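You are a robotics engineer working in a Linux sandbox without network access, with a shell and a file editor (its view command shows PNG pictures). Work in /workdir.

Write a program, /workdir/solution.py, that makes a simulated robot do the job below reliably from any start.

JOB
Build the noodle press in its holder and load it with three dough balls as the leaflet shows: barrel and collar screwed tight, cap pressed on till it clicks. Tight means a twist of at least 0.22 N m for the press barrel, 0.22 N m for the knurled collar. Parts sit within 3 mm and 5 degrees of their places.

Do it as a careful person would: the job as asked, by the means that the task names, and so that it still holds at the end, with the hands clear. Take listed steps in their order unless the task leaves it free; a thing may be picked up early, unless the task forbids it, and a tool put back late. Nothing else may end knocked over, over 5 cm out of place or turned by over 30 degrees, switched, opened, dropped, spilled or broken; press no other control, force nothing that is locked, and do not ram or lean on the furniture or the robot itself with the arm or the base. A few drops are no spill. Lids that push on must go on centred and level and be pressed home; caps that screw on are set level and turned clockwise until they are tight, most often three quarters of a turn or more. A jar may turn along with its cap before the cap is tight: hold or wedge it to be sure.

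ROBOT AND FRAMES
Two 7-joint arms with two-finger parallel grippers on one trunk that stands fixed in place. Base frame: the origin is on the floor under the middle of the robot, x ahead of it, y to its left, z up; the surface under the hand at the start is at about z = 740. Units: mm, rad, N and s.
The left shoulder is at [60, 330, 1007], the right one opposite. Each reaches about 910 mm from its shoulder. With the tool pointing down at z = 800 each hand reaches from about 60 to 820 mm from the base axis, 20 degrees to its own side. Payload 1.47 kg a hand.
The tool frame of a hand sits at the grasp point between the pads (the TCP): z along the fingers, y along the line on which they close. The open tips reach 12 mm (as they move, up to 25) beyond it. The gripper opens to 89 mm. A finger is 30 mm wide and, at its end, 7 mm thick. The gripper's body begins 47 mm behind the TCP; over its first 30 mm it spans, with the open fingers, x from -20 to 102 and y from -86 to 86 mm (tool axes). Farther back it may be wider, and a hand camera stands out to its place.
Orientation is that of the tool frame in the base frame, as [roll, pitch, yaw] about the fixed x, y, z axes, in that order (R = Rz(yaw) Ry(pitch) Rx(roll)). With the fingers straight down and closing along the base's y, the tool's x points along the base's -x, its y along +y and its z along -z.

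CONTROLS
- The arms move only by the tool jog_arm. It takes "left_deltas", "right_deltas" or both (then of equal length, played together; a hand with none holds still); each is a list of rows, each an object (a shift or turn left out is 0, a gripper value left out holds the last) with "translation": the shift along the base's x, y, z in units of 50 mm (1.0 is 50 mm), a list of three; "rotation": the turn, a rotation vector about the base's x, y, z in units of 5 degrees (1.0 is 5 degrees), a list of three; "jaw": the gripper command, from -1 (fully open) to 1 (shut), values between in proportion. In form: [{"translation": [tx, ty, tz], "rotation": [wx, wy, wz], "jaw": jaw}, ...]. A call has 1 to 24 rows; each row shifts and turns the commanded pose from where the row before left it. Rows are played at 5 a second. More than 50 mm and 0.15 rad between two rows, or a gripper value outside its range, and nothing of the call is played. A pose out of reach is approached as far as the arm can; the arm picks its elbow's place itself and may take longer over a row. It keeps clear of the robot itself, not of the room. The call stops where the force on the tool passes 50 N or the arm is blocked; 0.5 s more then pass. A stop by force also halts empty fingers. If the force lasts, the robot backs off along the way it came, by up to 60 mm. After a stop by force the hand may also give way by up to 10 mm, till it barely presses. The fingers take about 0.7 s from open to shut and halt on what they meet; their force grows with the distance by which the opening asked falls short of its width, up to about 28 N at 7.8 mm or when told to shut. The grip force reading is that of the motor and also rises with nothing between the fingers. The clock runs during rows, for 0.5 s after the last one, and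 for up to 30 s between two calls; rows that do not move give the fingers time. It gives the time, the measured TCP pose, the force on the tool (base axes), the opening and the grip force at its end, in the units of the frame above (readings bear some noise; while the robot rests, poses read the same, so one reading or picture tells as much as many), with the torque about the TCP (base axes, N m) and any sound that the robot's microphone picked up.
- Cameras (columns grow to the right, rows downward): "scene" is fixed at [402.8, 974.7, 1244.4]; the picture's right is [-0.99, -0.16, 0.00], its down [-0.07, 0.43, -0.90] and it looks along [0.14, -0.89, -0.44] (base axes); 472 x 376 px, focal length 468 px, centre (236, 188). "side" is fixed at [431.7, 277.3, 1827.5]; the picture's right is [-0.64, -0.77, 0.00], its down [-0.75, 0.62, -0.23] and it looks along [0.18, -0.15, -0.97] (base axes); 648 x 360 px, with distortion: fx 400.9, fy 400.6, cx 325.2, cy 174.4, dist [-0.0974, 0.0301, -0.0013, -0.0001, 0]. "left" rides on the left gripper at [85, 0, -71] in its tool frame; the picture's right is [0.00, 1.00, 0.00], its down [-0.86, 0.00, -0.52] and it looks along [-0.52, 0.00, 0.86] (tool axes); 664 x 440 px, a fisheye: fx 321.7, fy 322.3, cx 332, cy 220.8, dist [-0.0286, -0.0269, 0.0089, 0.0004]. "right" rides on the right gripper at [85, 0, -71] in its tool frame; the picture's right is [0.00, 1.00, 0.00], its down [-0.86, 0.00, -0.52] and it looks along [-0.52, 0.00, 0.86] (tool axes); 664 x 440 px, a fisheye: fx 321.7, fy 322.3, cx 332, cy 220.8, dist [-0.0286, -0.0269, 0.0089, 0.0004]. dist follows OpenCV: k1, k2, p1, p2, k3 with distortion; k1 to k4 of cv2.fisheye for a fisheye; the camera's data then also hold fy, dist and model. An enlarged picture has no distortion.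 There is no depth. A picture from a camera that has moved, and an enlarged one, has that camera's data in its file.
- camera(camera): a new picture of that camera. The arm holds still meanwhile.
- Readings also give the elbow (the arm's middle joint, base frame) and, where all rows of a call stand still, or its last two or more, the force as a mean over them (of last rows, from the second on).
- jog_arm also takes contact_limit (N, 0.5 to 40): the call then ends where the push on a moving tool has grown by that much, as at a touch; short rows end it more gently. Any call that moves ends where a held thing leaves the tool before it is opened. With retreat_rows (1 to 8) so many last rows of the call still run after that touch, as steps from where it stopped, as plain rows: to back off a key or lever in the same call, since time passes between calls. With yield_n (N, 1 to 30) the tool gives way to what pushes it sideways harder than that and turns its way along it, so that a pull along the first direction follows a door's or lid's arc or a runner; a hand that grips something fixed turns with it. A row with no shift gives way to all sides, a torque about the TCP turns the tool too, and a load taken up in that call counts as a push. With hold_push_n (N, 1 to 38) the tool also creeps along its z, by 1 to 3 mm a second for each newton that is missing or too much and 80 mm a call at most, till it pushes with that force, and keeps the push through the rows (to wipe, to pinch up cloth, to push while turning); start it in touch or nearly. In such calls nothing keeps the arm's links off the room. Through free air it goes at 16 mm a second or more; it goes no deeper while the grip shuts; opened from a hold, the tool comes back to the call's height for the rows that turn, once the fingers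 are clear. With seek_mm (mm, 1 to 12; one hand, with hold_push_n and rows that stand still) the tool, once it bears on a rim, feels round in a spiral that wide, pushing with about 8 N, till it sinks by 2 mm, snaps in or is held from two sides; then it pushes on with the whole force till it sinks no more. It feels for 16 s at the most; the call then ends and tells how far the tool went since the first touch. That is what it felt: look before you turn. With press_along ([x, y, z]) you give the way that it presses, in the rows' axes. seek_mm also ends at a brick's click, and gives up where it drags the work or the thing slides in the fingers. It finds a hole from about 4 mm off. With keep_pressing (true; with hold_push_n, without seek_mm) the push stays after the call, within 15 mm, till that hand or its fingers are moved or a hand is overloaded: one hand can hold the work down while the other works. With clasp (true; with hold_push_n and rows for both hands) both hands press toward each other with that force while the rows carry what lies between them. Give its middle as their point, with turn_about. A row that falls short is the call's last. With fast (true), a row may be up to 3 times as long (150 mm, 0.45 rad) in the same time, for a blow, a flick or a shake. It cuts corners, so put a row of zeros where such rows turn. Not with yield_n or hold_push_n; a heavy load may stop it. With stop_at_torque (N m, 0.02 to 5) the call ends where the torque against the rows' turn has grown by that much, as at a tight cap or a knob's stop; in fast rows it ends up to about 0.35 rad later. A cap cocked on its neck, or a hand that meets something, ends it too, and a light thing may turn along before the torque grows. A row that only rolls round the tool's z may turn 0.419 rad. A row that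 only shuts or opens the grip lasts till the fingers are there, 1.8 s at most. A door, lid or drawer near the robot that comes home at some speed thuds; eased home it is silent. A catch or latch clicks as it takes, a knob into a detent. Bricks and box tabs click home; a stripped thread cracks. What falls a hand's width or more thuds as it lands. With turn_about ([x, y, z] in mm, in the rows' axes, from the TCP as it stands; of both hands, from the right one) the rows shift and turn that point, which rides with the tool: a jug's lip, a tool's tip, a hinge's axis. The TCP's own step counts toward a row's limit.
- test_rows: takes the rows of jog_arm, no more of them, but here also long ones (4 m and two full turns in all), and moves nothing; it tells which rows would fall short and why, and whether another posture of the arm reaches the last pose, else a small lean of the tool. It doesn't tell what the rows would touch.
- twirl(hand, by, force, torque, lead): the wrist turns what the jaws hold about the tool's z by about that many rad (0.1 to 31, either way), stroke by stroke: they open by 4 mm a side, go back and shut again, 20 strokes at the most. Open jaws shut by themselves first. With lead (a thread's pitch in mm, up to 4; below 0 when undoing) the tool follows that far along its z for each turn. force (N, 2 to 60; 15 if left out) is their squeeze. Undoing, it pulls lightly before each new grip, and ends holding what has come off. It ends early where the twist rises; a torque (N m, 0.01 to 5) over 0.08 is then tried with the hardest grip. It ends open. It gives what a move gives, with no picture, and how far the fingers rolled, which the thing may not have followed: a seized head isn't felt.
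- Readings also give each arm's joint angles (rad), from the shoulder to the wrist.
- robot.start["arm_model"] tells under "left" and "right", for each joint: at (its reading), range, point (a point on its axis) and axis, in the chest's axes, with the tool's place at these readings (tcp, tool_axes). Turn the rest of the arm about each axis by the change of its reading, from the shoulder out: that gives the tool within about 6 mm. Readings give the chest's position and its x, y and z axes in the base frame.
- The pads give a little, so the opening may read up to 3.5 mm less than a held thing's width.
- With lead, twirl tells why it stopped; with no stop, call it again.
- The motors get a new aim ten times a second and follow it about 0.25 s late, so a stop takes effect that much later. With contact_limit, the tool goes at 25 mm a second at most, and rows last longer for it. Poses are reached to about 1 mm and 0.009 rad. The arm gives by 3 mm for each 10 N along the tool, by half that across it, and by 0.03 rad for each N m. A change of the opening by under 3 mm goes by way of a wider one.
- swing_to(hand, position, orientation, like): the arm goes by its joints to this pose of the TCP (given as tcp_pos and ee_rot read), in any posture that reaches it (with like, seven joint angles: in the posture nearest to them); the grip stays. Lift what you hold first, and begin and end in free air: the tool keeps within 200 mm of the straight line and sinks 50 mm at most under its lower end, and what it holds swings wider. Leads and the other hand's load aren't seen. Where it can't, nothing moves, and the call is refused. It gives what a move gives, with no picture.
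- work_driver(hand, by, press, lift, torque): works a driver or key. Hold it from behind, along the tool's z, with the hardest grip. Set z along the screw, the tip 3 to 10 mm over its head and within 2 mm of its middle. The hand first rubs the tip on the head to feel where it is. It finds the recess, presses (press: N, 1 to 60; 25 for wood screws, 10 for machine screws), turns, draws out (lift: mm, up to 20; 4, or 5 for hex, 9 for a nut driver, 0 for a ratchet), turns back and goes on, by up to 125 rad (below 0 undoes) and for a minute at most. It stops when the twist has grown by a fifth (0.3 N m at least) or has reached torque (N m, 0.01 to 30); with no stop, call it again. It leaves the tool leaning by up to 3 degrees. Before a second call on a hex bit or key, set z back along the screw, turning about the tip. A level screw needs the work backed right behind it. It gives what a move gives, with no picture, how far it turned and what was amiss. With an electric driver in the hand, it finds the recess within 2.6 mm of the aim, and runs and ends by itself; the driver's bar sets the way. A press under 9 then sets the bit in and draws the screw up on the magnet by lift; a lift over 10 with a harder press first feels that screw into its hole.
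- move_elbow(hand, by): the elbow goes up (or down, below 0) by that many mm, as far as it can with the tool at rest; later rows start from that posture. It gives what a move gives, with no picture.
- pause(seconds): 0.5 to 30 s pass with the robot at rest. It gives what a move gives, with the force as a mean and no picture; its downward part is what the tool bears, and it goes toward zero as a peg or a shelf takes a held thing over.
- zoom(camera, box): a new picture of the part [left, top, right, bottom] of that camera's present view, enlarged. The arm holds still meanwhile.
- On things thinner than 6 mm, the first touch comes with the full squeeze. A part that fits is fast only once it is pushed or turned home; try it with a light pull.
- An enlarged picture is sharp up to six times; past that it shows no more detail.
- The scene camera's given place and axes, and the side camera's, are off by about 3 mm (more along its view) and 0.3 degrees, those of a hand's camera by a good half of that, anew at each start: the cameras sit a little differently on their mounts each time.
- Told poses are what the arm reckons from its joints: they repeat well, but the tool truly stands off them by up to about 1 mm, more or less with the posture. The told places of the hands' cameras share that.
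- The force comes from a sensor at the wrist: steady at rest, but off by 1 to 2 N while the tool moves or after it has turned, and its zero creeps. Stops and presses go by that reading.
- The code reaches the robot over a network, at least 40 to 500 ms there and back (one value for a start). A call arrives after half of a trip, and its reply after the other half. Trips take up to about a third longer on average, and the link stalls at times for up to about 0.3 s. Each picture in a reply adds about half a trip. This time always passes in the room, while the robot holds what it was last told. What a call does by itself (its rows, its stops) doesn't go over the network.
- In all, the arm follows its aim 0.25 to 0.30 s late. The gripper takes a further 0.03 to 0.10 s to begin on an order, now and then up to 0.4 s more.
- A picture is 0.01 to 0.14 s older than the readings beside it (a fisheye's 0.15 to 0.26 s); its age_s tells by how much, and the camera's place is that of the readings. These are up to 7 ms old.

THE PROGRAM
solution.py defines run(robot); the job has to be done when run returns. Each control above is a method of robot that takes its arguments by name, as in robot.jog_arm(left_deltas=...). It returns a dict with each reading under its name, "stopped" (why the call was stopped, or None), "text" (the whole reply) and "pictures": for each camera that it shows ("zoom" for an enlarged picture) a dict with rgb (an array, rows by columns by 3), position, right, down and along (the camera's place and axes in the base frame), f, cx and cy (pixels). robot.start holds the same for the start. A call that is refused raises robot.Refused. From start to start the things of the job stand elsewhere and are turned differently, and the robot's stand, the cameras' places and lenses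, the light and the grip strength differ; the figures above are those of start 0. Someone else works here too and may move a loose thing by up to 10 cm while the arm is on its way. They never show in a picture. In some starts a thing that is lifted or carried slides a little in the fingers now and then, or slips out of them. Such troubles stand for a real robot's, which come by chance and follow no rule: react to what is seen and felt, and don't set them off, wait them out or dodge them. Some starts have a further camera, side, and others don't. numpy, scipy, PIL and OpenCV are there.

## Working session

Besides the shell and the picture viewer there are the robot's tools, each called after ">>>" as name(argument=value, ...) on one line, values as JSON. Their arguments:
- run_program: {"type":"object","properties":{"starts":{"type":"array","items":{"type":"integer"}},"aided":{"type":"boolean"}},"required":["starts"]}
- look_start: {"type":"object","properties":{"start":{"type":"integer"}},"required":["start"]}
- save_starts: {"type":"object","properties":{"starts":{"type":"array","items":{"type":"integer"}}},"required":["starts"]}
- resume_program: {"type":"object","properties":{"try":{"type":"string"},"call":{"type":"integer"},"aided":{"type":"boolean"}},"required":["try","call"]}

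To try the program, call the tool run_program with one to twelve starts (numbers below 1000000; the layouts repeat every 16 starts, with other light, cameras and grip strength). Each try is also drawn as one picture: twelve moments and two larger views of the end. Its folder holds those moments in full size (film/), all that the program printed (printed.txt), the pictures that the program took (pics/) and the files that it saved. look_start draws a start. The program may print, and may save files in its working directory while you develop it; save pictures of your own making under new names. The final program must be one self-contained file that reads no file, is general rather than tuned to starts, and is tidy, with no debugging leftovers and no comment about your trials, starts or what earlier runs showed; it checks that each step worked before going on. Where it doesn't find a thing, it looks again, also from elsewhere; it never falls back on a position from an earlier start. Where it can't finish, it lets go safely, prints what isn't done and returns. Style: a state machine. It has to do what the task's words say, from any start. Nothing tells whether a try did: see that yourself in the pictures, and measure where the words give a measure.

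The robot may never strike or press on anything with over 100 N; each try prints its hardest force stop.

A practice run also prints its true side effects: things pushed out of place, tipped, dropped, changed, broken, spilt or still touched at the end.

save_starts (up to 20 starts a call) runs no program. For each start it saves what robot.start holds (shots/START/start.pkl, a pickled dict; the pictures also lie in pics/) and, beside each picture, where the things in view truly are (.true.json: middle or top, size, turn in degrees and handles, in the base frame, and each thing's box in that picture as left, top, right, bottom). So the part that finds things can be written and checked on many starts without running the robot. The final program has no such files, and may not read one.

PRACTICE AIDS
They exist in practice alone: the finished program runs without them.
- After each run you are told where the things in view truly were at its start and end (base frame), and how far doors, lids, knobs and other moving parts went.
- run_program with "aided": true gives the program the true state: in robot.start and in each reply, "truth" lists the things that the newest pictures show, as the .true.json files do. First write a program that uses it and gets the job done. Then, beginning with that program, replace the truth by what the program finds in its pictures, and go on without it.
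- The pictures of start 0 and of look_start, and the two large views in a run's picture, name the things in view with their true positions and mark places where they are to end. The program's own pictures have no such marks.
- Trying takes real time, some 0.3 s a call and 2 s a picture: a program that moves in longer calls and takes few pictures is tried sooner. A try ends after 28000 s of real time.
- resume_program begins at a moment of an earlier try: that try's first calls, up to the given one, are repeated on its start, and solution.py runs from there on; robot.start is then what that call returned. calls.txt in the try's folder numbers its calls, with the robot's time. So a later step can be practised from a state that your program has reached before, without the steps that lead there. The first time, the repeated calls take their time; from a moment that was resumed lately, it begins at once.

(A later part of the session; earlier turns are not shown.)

View /workdir/pics/m1.png

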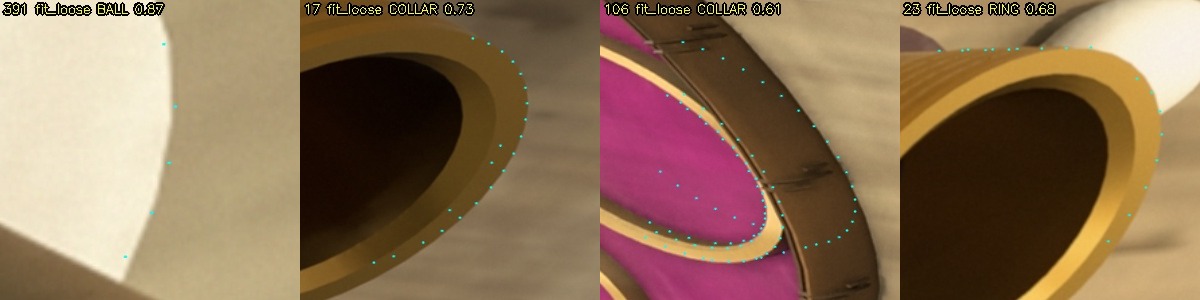

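```bash
cd /workdir/dev && wc -l p*.py && cat build.sh && cat p1_geometry.py p2_vision.py
```

```text
  280 p1_geometry.py
  243 p2_vision.py
  213 p3_arm.py
  154 p4_scene.py
  427 p5_plan.py
  556 p6_job.py
 1873 total
#!/bin/sh
cd /workdir/dev; cat p[0-9]_*.py "$@" > ../solution.py; python3 -m py_compile ../solution.py; rm -rf ../__pycache__
"""Builds the noodle press in its holder and loads it, as the leaflet shows.

Every part is known by its shape. The hand cameras find it on the table, in the fingers and on the
press by fitting that shape to their pictures. A state machine takes the parts through the steps.
Lengths are in mm and angles in degrees unless a name says otherwise.
"""
import itertools
import math
from collections import Counter
from contextlib import contextmanager, suppress
from dataclasses import dataclass, replace
from functools import cached_property, lru_cache

import cv2
import numpy as np
from scipy.spatial.transform import Rotation

TABLE = 740.0
X, Y, Z = np.eye(3)


# ---------------------------------------------------------------------------------------- geometry

def norm(v):
    return np.linalg.norm(v, axis=-1)


def unit(v):
    return v / (norm(v)[..., None] + 1e-12)


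def turn(vector):
    """The rotation matrix of a rotation vector."""
    return Rotation.from_rotvec(vector, degrees=True).as_matrix()


def turn_of(matrix):
    return Rotation.from_matrix(matrix).as_rotvec(degrees=True)


def angle_between(a, b):
    return math.degrees(math.atan2(norm(np.cross(a, b)), np.dot(a, b)))


def swing(a, b):
    """The rotation vector of the smallest turn that takes direction a to direction b."""
    return unit(np.cross(a, b)) * angle_between(a, b)


def heading(v):
    return math.degrees(math.atan2(v[1], v[0]))


def wrap(angle, period=360.0):
    return (angle + period / 2) % period - period / 2


def spread(half, step):
    """Evenly spaced values from -half to half, zero among them."""
    return step * np.arange(-int(half / step), int(half / step) + 1)


def lattice(xs, ys, zs=(0.0,)):
    return np.stack(np.meshgrid(xs, ys, zs, indexing='ij'), -1).reshape(-1, 3).astype(float)


class Pose:
    """A position p and an orientation R."""

    def __init__(self, p=(0.0, 0.0, 0.0), R=np.eye(3)):
        self.p, self.R = np.array(p, float), np.array(R, float)

    def __mul__(self, other):
        return Pose(self.p + self.R @ other.p, self.R @ other.R)

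    def inverse(self):
        return Pose(-self.R.T @ self.p, self.R.T)

    def outward(self, points):
        return np.asarray(points) @ self.R.T + self.p

    def inward(self, points):
        return (points - self.p) @ self.R

    def shifted(self, by):
        return Pose(self.p + by, self.R)

    def turned(self, vector, about):
        rotation = turn(vector)
        return Pose(about + rotation @ (self.p - about), rotation @ self.R)

    @property
    def axis(self):
        return self.R[:, 2]

    @property
    def tilt(self):
        return angle_between(self.axis, Z)

    @property
    def yaw(self):
        return heading(self.R[:, 0])


# ------------------------------------------------------------------------------------------ shapes
# An outline is a radius, or the (x, half width) corners of one quarter of a symmetric figure.

def hexagon(across_flats):
    return (0, across_flats / math.sqrt(3)), (across_flats / 2, across_flats / math.sqrt(12))


def rectangle(length, width):
    return (0, width / 2), (length / 2, width / 2)


def handles(width):
    """A cross piece: that wide in the middle, easing into a handle on either side."""
    t = np.linspace(0, 1, 9)
    return (0, width / 2), *zip(10 + 69 * t, width / 2 + (15.8 - width / 2) * t * t * (3 - 2 * t)), (156.4, 15.8)


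def shrunk(outline, by):
    if np.isscalar(outline):
        return outline - by
    return tuple((min(x, outline[-1][0] - by), w - by) for x, w in outline)


def corner_distance(a, b):
    return np.hypot(np.maximum(a, 0), np.maximum(b, 0)) + np.minimum(np.maximum(a, b), 0)


def outline_distance(outline, x, y):
    if np.isscalar(outline):
        return np.hypot(x, y) - outline
    xs, widths = zip(*outline)
    return corner_distance(np.abs(x) - xs[-1], np.abs(y) - np.interp(np.abs(x), xs, widths))


def trace(outline, centre, step, least=12):
    """Points along a level outline, and its tangents there."""
    if np.isscalar(outline):
        angles = np.linspace(0, 2 * np.pi, max(least, int(2 * np.pi * outline / step)), endpoint=False)
        out = np.stack([np.cos(angles), np.sin(angles), 0 * angles], -1)
        return centre + outline * out, np.cross(Z, out)
    half = np.array([(-x, w, 0) for x, w in outline[:0:-1]] + [(x, w, 0) for x, w in outline], float)
    corners = np.concatenate([half, -half, half[:1]])
    sides = np.diff(corners, axis=0)
    ends = np.cumsum(norm(sides))
    along = np.arange(step / 2, ends[-1], step)
    side = np.searchsorted(ends, along)
    tangents = unit(sides)[side]
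    return centre + corners[side + 1] - tangents * (ends[side] - along)[:, None], tangents


class Slab:
    """An upright prism of one colour, perhaps with a hole through it and with rounded edges."""

    def __init__(self, colour, low, high, outline, hole=None, rounding=0.0, at=(0.0, 0.0)):
        self.colour, self.low, self.high, self.outline = colour, low, high, outline
        self.hole, self.rounding, self.at = hole, rounding, np.array([*at, 0.0])
        self.core = shrunk(outline, rounding)

    def distance(self, points):
        x, y, z = np.moveaxis(points - self.at, -1, 0)
        above = np.maximum(z - self.high, self.low - z) + self.rounding
        distance = corner_distance(outline_distance(self.core, x, y), above) - self.rounding
        return corner_distance(distance, -outline_distance(self.hole, x, y)) if self.hole else distance

    def skin(self, step):
        """Points all over the outside."""
        heights = np.linspace(self.low, self.high, math.ceil((self.high - self.low) / step) + 1)
        points = [trace(self.outline, self.at + z * Z, step)[0] for z in heights]
        if self.hole:
            points += [trace(shrunk(self.hole, -2), self.at + z * Z, step)[0] for z in heights[[0, -1]]]
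        reach = np.abs(points[0] - self.at).max(0)
        faces = self.at + lattice(spread(reach[0], step), spread(reach[1], step), heights[[0, -1]])
        points.append(faces[self.distance(faces * (1, 1, 0) + heights.mean() * Z) < 0])
        points = np.concatenate(points)
        slope = np.stack([self.distance(points + 0.1 * a) - self.distance(points - 0.1 * a) for a in (X, Y, Z)], -1)
        return points - unit(slope) * self.distance(points)[:, None]

    def contours(self, step):
        """Lines as (points, tangents, radius): the eye sees an edge that far to either side of them."""
        low, high = self.low + self.rounding, self.high - self.rounding
        lines = [(*trace(self.core, self.at + z * Z, step, 28), self.rounding) for z in (low, high)]
        if np.isscalar(self.outline) and high - low > 6:
            axis = self.at + np.arange(low + 1.5, high - 1, step)[:, None] * Z
            lines.append((axis, np.tile(Z, (len(axis), 1)), self.outline))
        return lines


class Knob(Slab):
    """A slab that is rounded only at its top."""

    def distance(self, points):
        x, y, z = np.moveaxis(points, -1, 0)
        foot = corner_distance(outline_distance(self.outline, x, y), np.abs(z - self.low - 3) - 3)
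        return np.minimum(super().distance(points), foot)

    def contours(self, step):
        return [(*trace(self.outline, self.low * Z, step), 0.0), *super().contours(step)[1:]]


class Shape:
    """A solid made of slabs. Marks are further level edges on it, each (outline, z) or (outline, z, x, y)."""

    def __init__(self, slabs, marks=(), period=0):
        self.slabs, self.marks = slabs, marks
        self.period = period                # the turn after which it looks the same; 0 if it is round
        self.height = max(slab.high for slab in slabs)
        self.middle = self.height / 2 * Z
        self.hull = np.concatenate([slab.skin(12.0) for slab in slabs])
        self.radius = norm(self.hull - self.middle).max()
        self.bounds = self.hull.min(0) - 6, self.hull.max(0) + 6

    def distance(self, points, beyond=0.0):
        """Signed distances, exact for the points that are nearer than `beyond`."""
        result = np.maximum(self.bounds[0] - points, points - self.bounds[1]).max(-1)
        near = result <= beyond
        if near.any():
            result[near] = np.min([slab.distance(points[near]) for slab in self.slabs], axis=0)
        return result

    @cached_property
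    def patches(self):
        """Points of the surface, and the colour of each."""
        skins = [slab.skin(np.clip(self.radius / 7, 3, 9)) for slab in self.slabs]
        return np.concatenate(skins), np.repeat([slab.colour for slab in self.slabs], [len(s) for s in skins])

    @cached_property
    def contours(self):
        step = np.clip(self.radius / 14, 1.5, 4)
        lines = [line for slab in self.slabs for line in slab.contours(step)]
        lines += [(points, tangents, -radius) for points, tangents, radius in lines if radius]
        for outline, z, *at in self.marks:
            lines.append((*trace(outline, np.array([*(at or (0, 0)), z], float), step), 0.0))
        return (np.concatenate([line[0] for line in lines]), np.concatenate([line[1] for line in lines]),
                np.concatenate([np.full(len(line[0]), float(line[2])) for line in lines]))


@dataclass
class Body:
    shape: Shape
    pose: Pose

    def distance(self, points, beyond=0.0):
        return self.shape.distance(self.pose.inward(points), beyond)

    @property
    def middle(self):
        return self.pose.outward(self.shape.middle)

    @property
    def hull(self):
        return self.pose.outward(self.shape.hull)


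HOLDER = Shape([Slab('brown', 0, 14, rectangle(150, 100), rounding=0.8),
                Slab('grey', 14, 25.2, hexagon(67.6), hexagon(59))],
               [(hexagon(61), 25.2), (hexagon(57), 22)] + [(3.8, 16.2, x, y) for x in (-60, 60) for y in (-35, 35)],
               180)
RING = Shape([Slab('brass', 0, 20, hexagon(56), 16.4), Slab('brass', 20, 28, 24, 16.4), Slab('brass', 28, 35, 24, 20.5)],
             [(21, 35), (20, 34), (20, 28), (16.4, 28), (16.4, 0)], 60)
DIE = Shape([Slab('grey', 0, 14, 19.5, rounding=1.2)],
            [(19.5, 12.8), (18.5, 14), (2.5, 14)] + [(2.5, 14, x, y) for x, y, _ in trace(11, 0, 99, 6)[0]], 60)
SEAL = Shape([Slab('red', 0, 5, 28.5, 24.6)], [(24.2, 1.3), (24.4, 4.6)])
BARREL = Shape([Slab('brass', 0, 16, 28, 24), Slab('maroon', 16, 92, 28, 19), Slab('brass', 92, 127, 23.6, 19.3)],
               [(20.2, 127), (18.3, 125)])
YOKE = Shape([Slab('maroon', 0, 18, handles(73.2), 24.2, 6)], [(24.2, 16.5), (24.2, 0)], 180)
COLLAR = Shape([Slab('brass', 0, 14, 29.1, 24.5)], [(25.2, 14), (24.2, 13), (24.2, 1)])
BALL = Shape([Slab('white', 0, 27.7, 13.85, rounding=13.84)])
PEG = Shape([Slab('white', 0, 75, 18), Slab('pale', 75, 105, 6, rounding=1.5)], [(4.5, 105)])
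BAR = Shape([Slab('pale', 0, 16, handles(53.2), 6.6, 7)], [(6.5, 15)], 180)
CAP = Shape([Knob('green', 0, 21, 13, rounding=3)], [(7.2, 0), (6.2, 1)])
LEAFLET = Shape([Slab('white', -6, 0, rectangle(420, 282), at=(0, 141))], period=360)
HEADED = (RING, BARREL, PEG, CAP)           # their two ends look different
TOPPLING = (*HEADED, DIE, COLLAR)           # they can come to rest on their sides
CROSS_PIECES = (YOKE, BAR)


# ------------------------------------------------------------------------------------------ vision

# Ranges of log(red / green), log(blue / green) and log(brightness), all relative to the table top.
COLOURS = {
    'table': ((-0.02, 0.02), (-0.04, 0.05), (-1.0, 0.6)),
    'brown': ((0.08, 0.26), (-0.16, 0.04), (-1.3, 0.2)),
    'brass': ((-0.08, 0.28), (-1.00, -0.20), (-1.5, 0.8)),
    'grey': ((-0.18, -0.05), (0.13, 0.34), (-0.9, 1.0)),
    'white': ((-0.16, -0.035), (0.09, 0.30), (-0.7, 1.0)),
    'red': ((0.35, 1.40), (-0.08, 0.16), (-1.6, 0.2)),
    'maroon': ((0.08, 0.28), (0.03, 0.22), (-1.5, -0.1)),
    'pale': ((0.05, 0.11), (-0.11, -0.02), (-0.6, 0.6)),
    'green': ((-1.00, -0.30), (-0.20, 0.10), (-1.5, 0.2)),
}

CELL = 2.5
GROUND = lattice(np.arange(150, 1000, CELL), spread(700, CELL), [TABLE]).reshape(int(850 / CELL), -1, 3)


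def sample(image, uv, outside=cv2.BORDER_REPLICATE):
    """The values of an image at pixel positions."""
    flat = uv.reshape(-1, 2).astype(np.float32)
    padded = np.resize(flat, (math.ceil(len(flat) / 1024), 1024, 2))
    values = cv2.remap(image, padded, None, cv2.INTER_LINEAR, borderMode=outside)
    return values.reshape(-1, *image.shape[2:])[:len(flat)].reshape(*uv.shape[:-1], *image.shape[2:])


def blur(image, sigma):
    return cv2.GaussianBlur(image, (0, 0), max(sigma, 0.5))


def colour_features(rgb):
    red, green, blue = np.moveaxis(np.log(rgb + np.float32(8)), -1, 0)
    return np.stack([red - green, blue - green, (red + green + blue) / 3], -1)


class View:
    """A picture with its camera. `wood` is the colour that the table has in this camera."""

    def __init__(self, picture, wood=None):
        self.rgb = picture['rgb']
        self.size = np.array(self.rgb.shape[1::-1])
        axes = Rotation.from_matrix(np.transpose([picture['right'], picture['down'], picture['along']]))
        self.pose = Pose(picture['position'], axes.as_matrix())
        self.focal = np.array([picture['f'], picture.get('fy', picture['f'])])
        self.centre = np.array([picture['cx'], picture['cy']]) - 0.5
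        self.fisheye = picture['dist'] if picture.get('model') == 'fisheye' else None
        self.wood = wood
        self.uncovered = np.ones(self.rgb.shape[:2], np.uint8)
        self.likeness, self.levels = {}, {}

    def project(self, points):
        local = self.pose.inward(points)
        if self.fisheye is None:
            scale = 1 / np.maximum(local[..., 2], 1e-3)
        else:
            off_axis = norm(local[..., :2]) + 1e-9
            angle = np.arctan2(off_axis, local[..., 2])
            scale = angle * np.polyval([*self.fisheye[::-1], 1], np.minimum(angle, 1.3) ** 2) / off_axis
        return self.centre + self.focal * local[..., :2] * scale[..., None]

    def shows(self, points):
        uv = self.project(points)
        ahead = unit(self.pose.inward(points))[..., 2] > 0.5
        return ahead & ((uv > 2) & (uv < self.size - 3)).all(-1) & (sample(self.uncovered, uv) > 0)

    def cover(self, corners):
        """Leaves out the part of the picture that a convex thing with these corners takes up."""
        if len(corners):
            cv2.fillConvexPoly(self.uncovered, cv2.convexHull(self.project(corners).astype(np.int32)), 0)

    def scale(self, point):
        """Pixels per mm near a point."""
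        across = unit(np.cross(point - self.pose.p, self.pose.R.T[:2]))
        return norm(self.project(point + across) - self.project(point)).mean()

    def table_colour(self):
        ground = lattice(np.arange(300, 750, 10), self.pose.p[1] * 0.5 + spread(300, 10), [TABLE])
        return np.median(sample(self.features, self.project(ground[self.shows(ground)])), axis=0)

    @cached_property
    def features(self):
        return colour_features(blur(self.rgb.astype(np.float32), 0.8))

    def like(self, colour):
        """For each pixel, from 0 to 1, how much it looks like that colour."""
        if colour not in self.likeness:
            low, high = np.transpose(COLOURS[colour]) + self.wood
            excess = np.maximum(0, np.maximum(low - self.features, self.features - high)) / (0.02, 0.03, 0.25)
            self.likeness[colour] = np.exp(-(excess ** 2).sum(-1)).astype(np.float32) * self.uncovered
        return self.likeness[colour]

    def from_above(self, colour, height):
        """A map over GROUND of how much a level plane at that height looks like that colour."""
        height = round(height / 4) * 4
        if height not in self.levels:
            plane = GROUND + (height - TABLE) * Z
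            self.levels[height] = np.where(self.shows(plane)[..., None], self.project(plane), -9).astype(np.float32)
        return sample(self.like(colour), self.levels[height], cv2.BORDER_CONSTANT)

    def edge_field(self, sigma):
        """Contrast at each pixel as (cos, sin) of twice its direction, then its strength; all squared."""
        features = blur(self.features, sigma) * np.float32((2.0, 1.5, 1.0)) * np.float32(math.hypot(sigma, 1.2))
        du, dv = (cv2.Sobel(features, cv2.CV_32F, *order, scale=2.5 / 8) for order in ((1, 0), (0, 1)))
        return np.stack([du * du - dv * dv, 2 * du * dv, du * du + dv * dv], -1).sum(2)

    def unhidden(self, points, bodies):
        """Which of the points are in the picture with nothing in front of them."""
        steps = np.concatenate([np.arange(0.0, 24, 1.5), np.arange(24, 260, 4.0)])
        seen = self.shows(points)
        for body in bodies:
            rays = self.pose.p - points[seen]
            passing = norm(np.cross(body.middle - points[seen], unit(rays))) < body.shape.radius + 5
            which, rays = np.flatnonzero(seen)[passing], rays[passing]
            lengths = np.minimum(steps, norm(rays)[:, None] - 30)
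            way = points[which, None] + unit(rays)[:, None] * lengths[..., None]
            seen[which] = body.distance(way).min(1, initial=1.0) > -0.35
        return seen


def visible_edges(view, body, others):
    """The edges that a body would show in a view, as points and tangents in the body's own frame."""
    points, tangents, radii = body.shape.contours
    sight = body.pose.inward(view.pose.p) - points
    sight -= tangents * (sight * tangents).sum(-1)[:, None]
    lean = np.clip(radii / norm(sight), -0.9, 0.9)[:, None]
    side = np.cross(tangents, unit(sight)) * np.sqrt(1 - lean ** 2) + unit(sight) * lean
    points = points + radii[:, None] * side
    keep = (radii == 0) | (body.shape.distance(points) > -0.08)
    keep[keep] = view.unhidden(body.pose.outward(points[keep]), [body, *others])
    return points[keep], tangents[keep]


def edge_normals(view, pose, points, tangents):
    uv = view.project(pose.outward(points))
    along = unit(view.project(pose.outward(points + 0.1 * tangents)) - uv)
    return uv, along[:, ::-1] * (1, -1)


def doubled(normals):
    return np.stack([normals[:, 0] ** 2 - normals[:, 1] ** 2, 2 * normals[:, 0] * normals[:, 1]], -1)


def visible_patches(view, body, others, most=160):
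    points, colours = body.shape.patches
    chosen = np.random.default_rng(0).permutation(len(points))[:2 * most]
    points, colours = body.pose.outward(points[chosen]), colours[chosen]
    seen = body.distance(points + 2 * unit(points - view.pose.p)) < -0.5
    seen[seen] = view.unhidden(points[seen], [body, *others])
    return points[seen], colours[seen]


def colour_match(view, points, colours):
    """The share of surface points that have their colour; `points` may hold many placings of them."""
    uv = view.project(points)
    found = [sample(view.like(c), uv[..., colours == c, :], cv2.BORDER_CONSTANT).sum(-1) for c in set(colours)]
    return sum(found) / max(len(colours), 1)


def match(view, shape, poses, shifts, others=()):
    """Tries each pose with each shift. Gives (score, pose) for the best shift of each, the best first."""
    scale = view.scale(poses[0].outward(shape.middle))
    field = view.edge_field(0.5 * scale)
    field = blur(field[..., :2] / (field[..., 2:] + 0.2 ** 2), 0.7 * scale)
    results = []
    for pose in poses:
        points, tangents = visible_edges(view, Body(shape, pose), others)
        patches, colours = visible_patches(view, Body(shape, pose), others)
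        if len(points) < 12:
            continue
        some = slice(None, None, math.ceil(len(points) / 160))
        normals = edge_normals(view, pose, points[some], tangents[some])[1]
        uv = view.project(pose.outward(points[some]) + shifts[:, None])
        scores = (sample(field, uv, cv2.BORDER_CONSTANT) * doubled(normals)).sum(-1).mean(-1)
        scores += 0.5 * colour_match(view, patches + shifts[:, None], colours)
        results.append((scores.max(), pose.shifted(shifts[scores.argmax()])))
    return sorted(results, key=lambda result: -result[0])


def edge_peaks(field, uv, normals, scale, reach):
    """Looks across each edge. Gives offsets in mm, and weights that are above zero where an edge lies."""
    step = max(0.5, 0.12 * scale)
    offsets = spread(reach * scale + 2 * step, step)
    across = uv[:, None] + offsets[:, None] * normals[:, None]
    along = (normals[:, ::-1] * (1, -1))[:, None] * max(1.0, 0.5 * scale)
    values = sum(sample(field, across + k * along) for k in (-1, 0, 1)) / 3
    strength = np.sqrt(np.maximum((values[..., :2] * doubled(normals)[:, None]).sum(-1), 0))
    before, here, after = strength[:, :-2], strength[:, 1:-1], strength[:, 2:]
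    peak = (here > before) & (here >= after) & (here > 0.04) & (here ** 2 > 0.7 * values[:, 1:-1, 2])
    between = np.where(peak, (after - before) / (2 * (2 * here - before - after) + 1e-9), 0)
    return (offsets[1:-1] + between * step) / scale, peak * here ** 2 / (here ** 2 + 0.12 ** 2)


@dataclass
class Sighting:
    pose: Pose
    edges: float            # the share of the shape's edges that were seen where they belong
    colour: float           # the share of its surface that had the right colour
    count: int = 0          # of the edge points looked for

    @property
    def score(self):
        return self.edges + 0.3 * self.colour

    @property
    def evidence(self):
        return self.count * (self.edges - 0.5)


def refine(view, shape, pose, slack, others=(), frame=np.eye(3), reach=3.0):
    """Draws a pose onto the edges in a view.

    `slack` is how far it may shift along and turn about the axes of `frame` without good evidence.
    """
    scale = view.scale(pose.outward(shape.middle))
    field = view.edge_field(0.15 * scale)
    fine = max(0.3, 0.7 / scale)
    stiffness = np.diag(1 / np.array(slack, float) ** 2)
    moved = np.zeros(6)
    for widest in (reach * 0.6, reach * 0.3, fine, None):
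        points, tangents = visible_edges(view, Body(shape, pose), others)
        if len(points) < 12:
            return Sighting(pose, 0.0, 0.0)
        uv, normals = edge_normals(view, pose, points, tangents)
        offsets, weights = edge_peaks(field, uv, normals, scale, reach)
        if widest is None:
            break
        points, middle = pose.outward(points), pose.outward(shape.middle)
        motions = [*frame.T, *(np.radians(np.cross(axis, points - middle)) for axis in frame.T)]
        slopes = np.stack([((view.project(points + 0.1 * m) - uv) * normals).sum(-1) for m in motions], -1)
        slopes /= 0.1 * scale
        change = np.zeros(6)
        for width in np.geomspace(max(widest, fine), max(widest / 2, fine), 6):
            pull = weights * np.exp(-0.5 * ((offsets - (slopes @ change)[:, None]) / width) ** 2)
            pull /= (pull.sum(1, keepdims=True) + 0.1) * 8 * width ** 2
            change = np.linalg.solve((slopes.T * pull.sum(1)) @ slopes + stiffness,
                                     slopes.T @ (pull * offsets).sum(1) - stiffness @ moved)
        moved += change
        pose = pose.turned(frame @ change[3:], middle).shifted(frame @ change[:3])
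    edges = (np.minimum(2 * weights, 1) * np.exp(-0.5 * (offsets / (1.3 * fine)) ** 2)).max(1).mean()
    return Sighting(pose, edges, colour_match(view, *visible_patches(view, Body(shape, pose), others)), len(uv))
```

```bash
cd /workdir/dev && cat p3_arm.py p4_scene.py
```

```text
# -------------------------------------------------------------------------------------------- arms
# A stance is a tool pose as (x, y, z, lean about x, lean about y, yaw). Its yaw counts whole turns too,
# so that the straight way between two stances keeps the wrist within its range.

OPEN = 88.8
DOWN = np.diag([-1.0, 1.0, -1.0])
WRIST_BEHIND, WRIST_ASIDE, ARM_SHORTEST, ARM_LONGEST = 247.0, 76.0, 220.0, 641.0
HAND_ROOM = lattice(spread(100, 50), spread(80, 40), range(-300, 30, 40))       # in the tool frame


class Trouble(Exception):
    """A step did not go as planned."""


def tip(opening):
    """How far the finger tips reach beyond the TCP."""
    return math.sqrt(55 ** 2 - (opening / 2 - 8.9) ** 2) - 30


@lru_cache(maxsize=None)
def hand_boxes(opening):
    """The hand as boxes in the tool frame, each (lowest corner, highest corner). Its camera sees the first eight."""
    inner, end = opening / 2, tip(opening)
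    links = min(86, inner + 52)
    boxes = [((-15, inner, end - 14), (15, inner + 8, end)), ((-15, inner, end - 44), (15, inner + 13, end - 14)),
             ((-15, inner, -47), (15, inner + 30, end - 44))]
    boxes += [((x0, -y1, z0), (x1, -y0, z1)) for (x0, y0, z0), (x1, y1, z1) in boxes]
    boxes += [((-18, -links, -90), (18, links, -47)), ((-26, -52, -77), (26, 52, -47)),
              ((-38, -54, -150), (38, 54, -58)), ((-58, -28, -122), (-33, 28, -80)),
              ((70, -15, -104), (111, 15, -63)), ((30, -15, -128), (85, 15, -85))]
    return np.array(boxes, float)


@lru_cache(maxsize=None)
def hand_corners(opening):
    return np.array([lattice(*box.T) for box in hand_boxes(opening)])


def pose_at(stance):
    return Pose(stance[:3], turn([*stance[3:5], 0]) @ turn(stance[5] * Z) @ DOWN)


def steps_along(stances, length, angle):
    """Stances along a path, without its first, no farther apart than that length and that angle."""
    steps = []
    for a, b in itertools.pairwise(stances):
        change = b - a
        count = math.ceil(max(norm(change[:3]) / length, (norm(change[3:5]) + abs(change[5])) / angle, 1))
        steps.extend(np.linspace(a, b, count + 1)[1:])
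    return steps


class Arm:
    """One arm with its gripper and its camera."""

    def __init__(self, robot, name):
        self.robot, self.name, self.reading = robot, name, robot.start
        self.side = 1 if name == 'left' else -1
        self.shoulder = robot.start['chest position'] + np.array([60, 330 * self.side, 0])
        self.lens = View(robot.camera(camera=name)['pictures'][name])
        self.lens.pose = self.pose.inverse() * self.lens.pose
        self.lens_error = np.zeros(3)       # where the camera truly sits, from its told place, in the tool frame
        self.wood = None
        self.heard = ''
        self.wary = False                   # whether it has lately run into something

    def call(self, control, **arguments):
        self.reading = getattr(self.robot, control)(**arguments)
        self.heard += ''.join(line for line in self.reading['text'].splitlines() if line.startswith('heard'))
        return self.reading

    def read(self, what):
        return np.array(self.reading[f'{self.name}_{what}'], float)

    @property
    def pose(self):
        return Pose(self.read('tcp_pos'), Rotation.from_euler('xyz', self.read('ee_rot')).as_matrix())

    @property
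    def opening(self):
        return float(self.read('opening'))

    @property
    def hindrance(self):
        return self.reading['stopped'] or 'it leant on something' * ('leant on' in self.reading['text'])

    @property
    def stance(self):
        return self.stance_of(self.pose, 180 + math.degrees(self.read('joint angles')[6]))

    def bearing(self, pose):
        return heading(pose.p - WRIST_BEHIND * pose.axis - self.shoulder)

    def stance_of(self, pose, twist=170.0):
        """The stance of a pose, with the wrist as near to that twist as may be."""
        lean = swing(-Z, pose.axis)
        near = self.bearing(pose) + self.side * twist
        return np.array([*pose.p, *lean[:2], near + wrap(heading(turn(-lean) @ pose.R @ -X) - near)])

    def stance_near(self, pose):
        return self.stance_of(pose, self.twist(self.stance))

    def twist(self, stance):
        """How far the wrist is turned from having its camera face the shoulder."""
        return self.side * (stance[5] - self.bearing(pose_at(stance)))

    def upright(self, point, twist=30.0):
        """The stance with the fingers straight down at a point."""
        return np.array([*point, 0, 0, heading(point - self.shoulder) + self.side * twist])

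    @property
    def parking(self):
        return self.upright(np.array([270.0, 450.0 * self.side, 1060.0]))

    def wrist(self, pose):
        """Where the forearm ends."""
        behind = pose.p - WRIST_BEHIND * pose.axis
        inward = (self.shoulder - behind) * (1, 1, 0)
        return behind + WRIST_ASIDE * unit(np.cross(np.cross(pose.axis, inward), pose.axis))

    def bones(self, pose):
        """A line from the hand to the shoulder that no part of the wrist or forearm is over 50 mm from."""
        behind, wrist = pose.p - WRIST_BEHIND * pose.axis, self.wrist(pose)
        outer = self.side * unit(np.cross(Z, wrist - self.shoulder))
        return [pose.p - 160 * pose.axis, behind, behind - 35 * outer, wrist - 35 * outer, wrist + 60 * outer,
                self.shoulder]

    def reaches(self, pose):
        return ARM_SHORTEST < norm(self.wrist(pose) - self.shoulder) < ARM_LONGEST

    def eased(self, pose):
        """The pose, with the wrist leaning toward the shoulder as far as it takes to reach it."""
        outward = unit(np.cross(pose.p - self.shoulder, Z))
        return next(filter(self.reaches, (pose.turned(lean * outward, pose.p) for lean in range(45))), pose)

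    def rows(self, stances, length, angle):
        poses = [self.pose, *map(pose_at, steps_along([self.stance, *stances], length, angle))]
        return [{'translation': list((b.p - a.p) / 50), 'rotation': list(turn_of(b.R @ a.R.T) / 5)}
                for a, b in itertools.pairwise(poses)]

    def jog(self, rows, **options):
        """Plays rows; tells whether all of them were played with nothing in the way."""
        for first in range(0, len(rows), 24):
            self.call('jog_arm', **{f'{self.name}_deltas': rows[first:first + 24]}, **options)
            if self.hindrance:
                return False
        return True

    def travel(self, stances):
        """Goes through free air; slowly, and halting at a touch, if it is wary."""
        free = self.jog(self.rows(stances, 8, 4), contact_limit=10) if self.wary else self.jog(self.rows(stances, 30, 8))
        if not free:
            self.wary |= 'left the tool' not in self.hindrance
            raise Trouble(f'the {self.name} arm stopped on its way: {self.hindrance}')
        missed = self.pose.inverse() * pose_at(stances[-1])
        if norm(missed.p) > 6 or norm(turn_of(missed.R)) > 3:
            raise Trouble(f'the {self.name} arm fell short of its aim')

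    def creep(self, goal, limit=6.0, step=5.0):
        """Goes slowly to a pose nearby and halts at a touch; tells whether it got there."""
        free = self.jog(self.rows([self.stance_near(goal)], step, 3), contact_limit=limit)
        if 'out of reach' in self.reading['text'] and norm(self.pose.p - goal.p) > 3:
            raise Trouble(f'the {self.name} arm fell short of its aim')
        return free

    def settle(self, goal):
        """Goes exactly to a pose nearby; tells whether the way was free."""
        for _ in range(4):
            missed = self.pose.inverse() * goal
            if norm(missed.p * (1, 1, 0.5)) < 0.4 and norm(turn_of(missed.R)) < 0.3:
                break
            if not self.creep(goal):
                return False
        return True

    def withdraw(self, goal):
        """Goes slowly out from among things."""
        if not self.creep(self.eased(goal), 12):
            raise Trouble(f'the {self.name} arm stopped as it drew back: {self.hindrance}')

    def open_to(self, opening):
        self.jog([{'jaw': 1 - 2 * min(opening, OPEN) / OPEN}, {}])

    def twirl(self, most, **options):
        """Turns what the hand holds clockwise by up to that many turns, or back if below 0; gives the turns made."""
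        turns = 0.0
        for _ in range(math.ceil(abs(most))):
            reply = self.call('twirl', hand=self.name, by=math.copysign(math.tau, most), **options)
            turns += reply['fingers rolled'] / math.tau
            if self.hindrance:
                break
        return turns

    def view_of(self, picture):
        view = View(picture, self.wood)
        view.pose = view.pose.shifted(self.pose.R @ self.lens_error)
        for corners in hand_corners(round(self.opening))[:8]:
            view.cover(self.pose.outward(corners))
        return view

    def look(self):
        return self.view_of(self.robot.camera(camera=self.name)['pictures'][self.name])

    def zoom(self, points, margin):
        """An enlarged view of the points with a margin round them."""
        local = self.pose.inward(points)
        uv = self.lens.project(local)
        margin *= self.lens.scale(local.mean(0))
        low = np.clip(uv.min(0) - margin, 0, self.lens.size - 40)
        high = np.clip(uv.max(0) + margin, low + 40, self.lens.size)
        return self.view_of(self.robot.zoom(camera=self.name, box=[int(v) for v in (*low, *high)])['pictures']['zoom'])


# ---------------------------------------------------------------------------------- finding things

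def resting(shape, orientation, at=(0.0, 0.0), level=TABLE):
    """The pose of a shape that lies on a level surface with its middle over a point."""
    middle = orientation @ shape.middle
    return Pose((at[0] - middle[0], at[1] - middle[1], level - (shape.hull @ orientation[2]).min()), orientation)


def upright_ways(shape):
    return [turn(yaw * Z) for yaw in range(0, shape.period or 1, 10 if shape.radius < 60 else 5)]


def fallen_ways(shape):
    """The ways to lie on its side, and the ways to stand on its head."""
    lying = [turn(yaw * Z) @ turn(90 * Y) for yaw in range(0, 360, 10)]
    return [lying] * (shape in TOPPLING) + [[way @ DOWN for way in upright_ways(shape)]] * (shape in HEADED)


def upended(shape):
    return Pose(shape.height * Z, DOWN)


def clashes(shape, pose, others):
    """Whether a shape would be where something else is."""
    inside = pose.outward((shape.hull - shape.middle) * 0.8 + shape.middle)
    return any((other.distance(inside) < 0).mean() > 0.15 for other in others)


def colour_map(view, shape, pose):
    """For each place on the table, how well the colours there suit the shape."""
    side = spread(shape.radius + 15, CELL)
    score, area = 0, 0
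    for slab in shape.slabs:
        height = pose.outward((slab.low + slab.high) / 2 * Z)[2]
        window = pose.inward(lattice(side, side, [height]).reshape(len(side), -1, 3))
        inside, around = slab.distance(window) < 0, np.abs(shape.distance(window, 15) - 10) < 5
        kernel = inside - 0.7 * around * inside.sum() / around.sum()
        score += cv2.filter2D(view.from_above(slab.colour, height), -1, kernel, borderType=cv2.BORDER_CONSTANT)
        area += inside.sum()
    return score / area


def yawed(shape, pose, by):
    """A pose and its neighbours, turned about the vertical by up to that angle."""
    if not shape.period and abs(pose.axis[2]) > 0.9:
        return [pose]
    return [pose.turned(yaw * Z, pose.outward(shape.middle)) for yaw in spread(by, 150 / shape.radius)]


def candidates(view, shape, ways, others, perch=None, count=7):
    """Where a wide view may show a shape on the table, or on top of a body: (score, pose), the likeliest first."""
    level = perch.pose.p[2] + perch.shape.height if perch else TABLE
    maps = np.array([colour_map(view, shape, resting(shape, way, level=level)) for way in ways])
    best = maps.max(0) * (perch.distance(GROUND * (1, 1, 0) + perch.middle * Z, 8) < 8 if perch else 1)
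    found = []
    while count and best.max() > 0.15:
        cell = np.unravel_index(best.argmax(), best.shape)
        best[norm(GROUND - GROUND[cell]) < min(shape.radius, 25)] = 0
        pose = resting(shape, ways[maps[:, cell[0], cell[1]].argmax()], GROUND[cell], level)
        hull = pose.outward(shape.hull)
        if view.shows(hull).mean() > 0.7 and view.unhidden(hull[::5] + 15 * Z, others).mean() > 0.5:
            count -= 1
            found += match(view, shape, yawed(shape, pose, 4), lattice(spread(8, 1.6), spread(8, 1.6)), others)[:1]
    return sorted(found, key=lambda result: -result[0])


def convincing(view, shape, sighting):
    """Whether enough of a shape was seen. The plainer it is, the better it has to fit."""
    whole = len(visible_edges(view, Body(shape, sighting.pose), [])[0])
    needed = {BALL: 0.75, CAP: 0.72}.get(shape, 0.6 if shape.radius < 45 else 0.5)
    return sighting.edges > needed and sighting.colour > 0.35 and sighting.count > 0.45 * whole


def levelled(orientation):
    """The nearest orientation in which a part stands or lies on a level surface."""
    axis = orientation[:, 2]
    return turn(swing(axis, axis * Z)) @ orientation if abs(axis[2]) > 0.7 else turn(heading(axis) * Z) @ turn(90 * Y)


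def fit_freely(view, shape, poses, shifts, others):
    """The best fit near any of the poses, with position and tilt left free."""
    slack = (9, 9, 9, 9, 9, 9 if shape.period else 0.01)
    if shape is BALL:
        poses, slack = poses[:1], (9, 9, 9, 0.01, 0.01, 0.01)
    fits = [refine(view, shape, pose, slack, others, pose.R) for _, pose in match(view, shape, poses, shifts, others)[:3]]
    return max(fits, key=lambda sighting: sighting.score, default=Sighting(poses[0], 0.0, 0.0))


def fit_level(view, shape, pose, leeway, others, rise=0.01):
    """The best fit near a pose whose tilt is known, and whose height is known to within `rise`."""
    around = lattice(spread(leeway, 1), spread(leeway, 1))
    poses = yawed(shape, pose, 6 if shape.radius > 25 else 30)
    for _, pose in match(view, shape, poses, around, others)[:1]:
        return refine(view, shape, pose, (9, 9, rise, 0.01, 0.01, 9 if len(poses) > 1 else 0.01), others)
    return Sighting(pose, 0.0, 0.0)


def fit_loose(view, shape, guess, leeway, others):
    """Fits a part near a guess. It lies flat unless the view shows it to be propped on something."""
    middle = guess.outward(shape.middle)
    rise = (view.pose.p - middle) / (view.pose.p - middle)[2]
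    orientation = levelled(guess.R)
    foot = guess.outward(shape.hull)[:, 2].min()
    level, doubt = (foot, 4) if foot > TABLE + 100 else (TABLE, 0.01)
    raised = middle[2] - resting(shape, orientation, level=level).outward(shape.middle)[2]
    flat = fit_level(view, shape, resting(shape, orientation, middle - raised * rise, level), leeway, others, doubt)
    if shape is CAP:
        flipped = fit_level(view, shape, flat.pose * upended(shape), 2, others, doubt)
        flat = max(flat, flipped, key=lambda fit: fit.evidence)
    poses = [flat.pose, *yawed(shape, guess, 30 * (shape is DIE))]
    if level == TABLE and clashes(shape, flat.pose, others):
        flat.edges = 0
    if flat.edges < 0.7:
        poses += [guess.turned(turn(yaw * Z) @ X * 12, middle) for yaw in range(0, 360, 45)]
    around = lattice(spread(4, 1), spread(4, 1))
    free = fit_freely(view, shape, poses, np.concatenate([around, around + 9 * rise]), others)
    hull = free.pose.outward(shape.hull)
    borne = -4 < hull[:, 2].min() - TABLE < 20 or any(abs(other.distance(hull, 9).min()) < 6 for other in others)
    propped = borne and hull[:, 2].max() > flat.pose.outward(shape.hull)[:, 2].max() + 5
    return free if propped and free.edges > flat.edges + 0.1 else flat


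def leaning(seat, aside):
    """The pose of the peg when its top stands that far aside. It pivots inside the barrel."""
    return seat.turned(swing(Z, aside * (1, 1, 0) + 90 * Z), seat.outward(15 * Z))


def leanings(seat):
    return [seat] + [leaning(seat, turn(yaw * Z) @ X * 4.7) for yaw in range(0, 360, 45)]


def fit_peg(view, seat, others):
    """The best fit of the peg as it stands on the dough."""
    best = max((fit_level(view, PEG, pose, 2, others) for pose in leanings(seat)), key=lambda fit: fit.edges)
    return replace(best, pose=leaning(seat, best.pose.outward(PEG.height * Z) - seat.p))


def ball_outline(view, barrel, height):
    """The share of its outline that a ball shows at a height in the barrel. All but the lowest lie against the wall."""
    around = lattice(spread(6, 0.5), spread(6, 0.5))
    around = around[(norm(around) < 5.8) & (norm(around) >= 3.5 * (height > BALL.height))]
    for _, pose in match(view, BALL, [barrel.pose.shifted(height * Z)], around, [barrel]):
        return refine(view, BALL, pose, (0.1, 0.1, 1, 0.01, 0.01, 0.01), reach=1.5).edges
    return 0.0


def fit_leaflet(views, holder):
    """The leaflet's front, which leans back somewhere behind the holder: the fit that most views agree with."""
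    poses = [Pose(holder.p + 230 * X, turn((yaw - 90) * Z) @ turn(70 * X)) for yaw in spread(8, 2)]
    shifts = lattice(spread(75, 3), spread(200, 5))
    fits = [pose for view in views for score, pose in match(view, LEAFLET, poses, shifts)[:1] if score > 0.6]
    return min(fits, key=lambda pose: sum(norm(pose.p - other.p) for other in fits), default=None)
```

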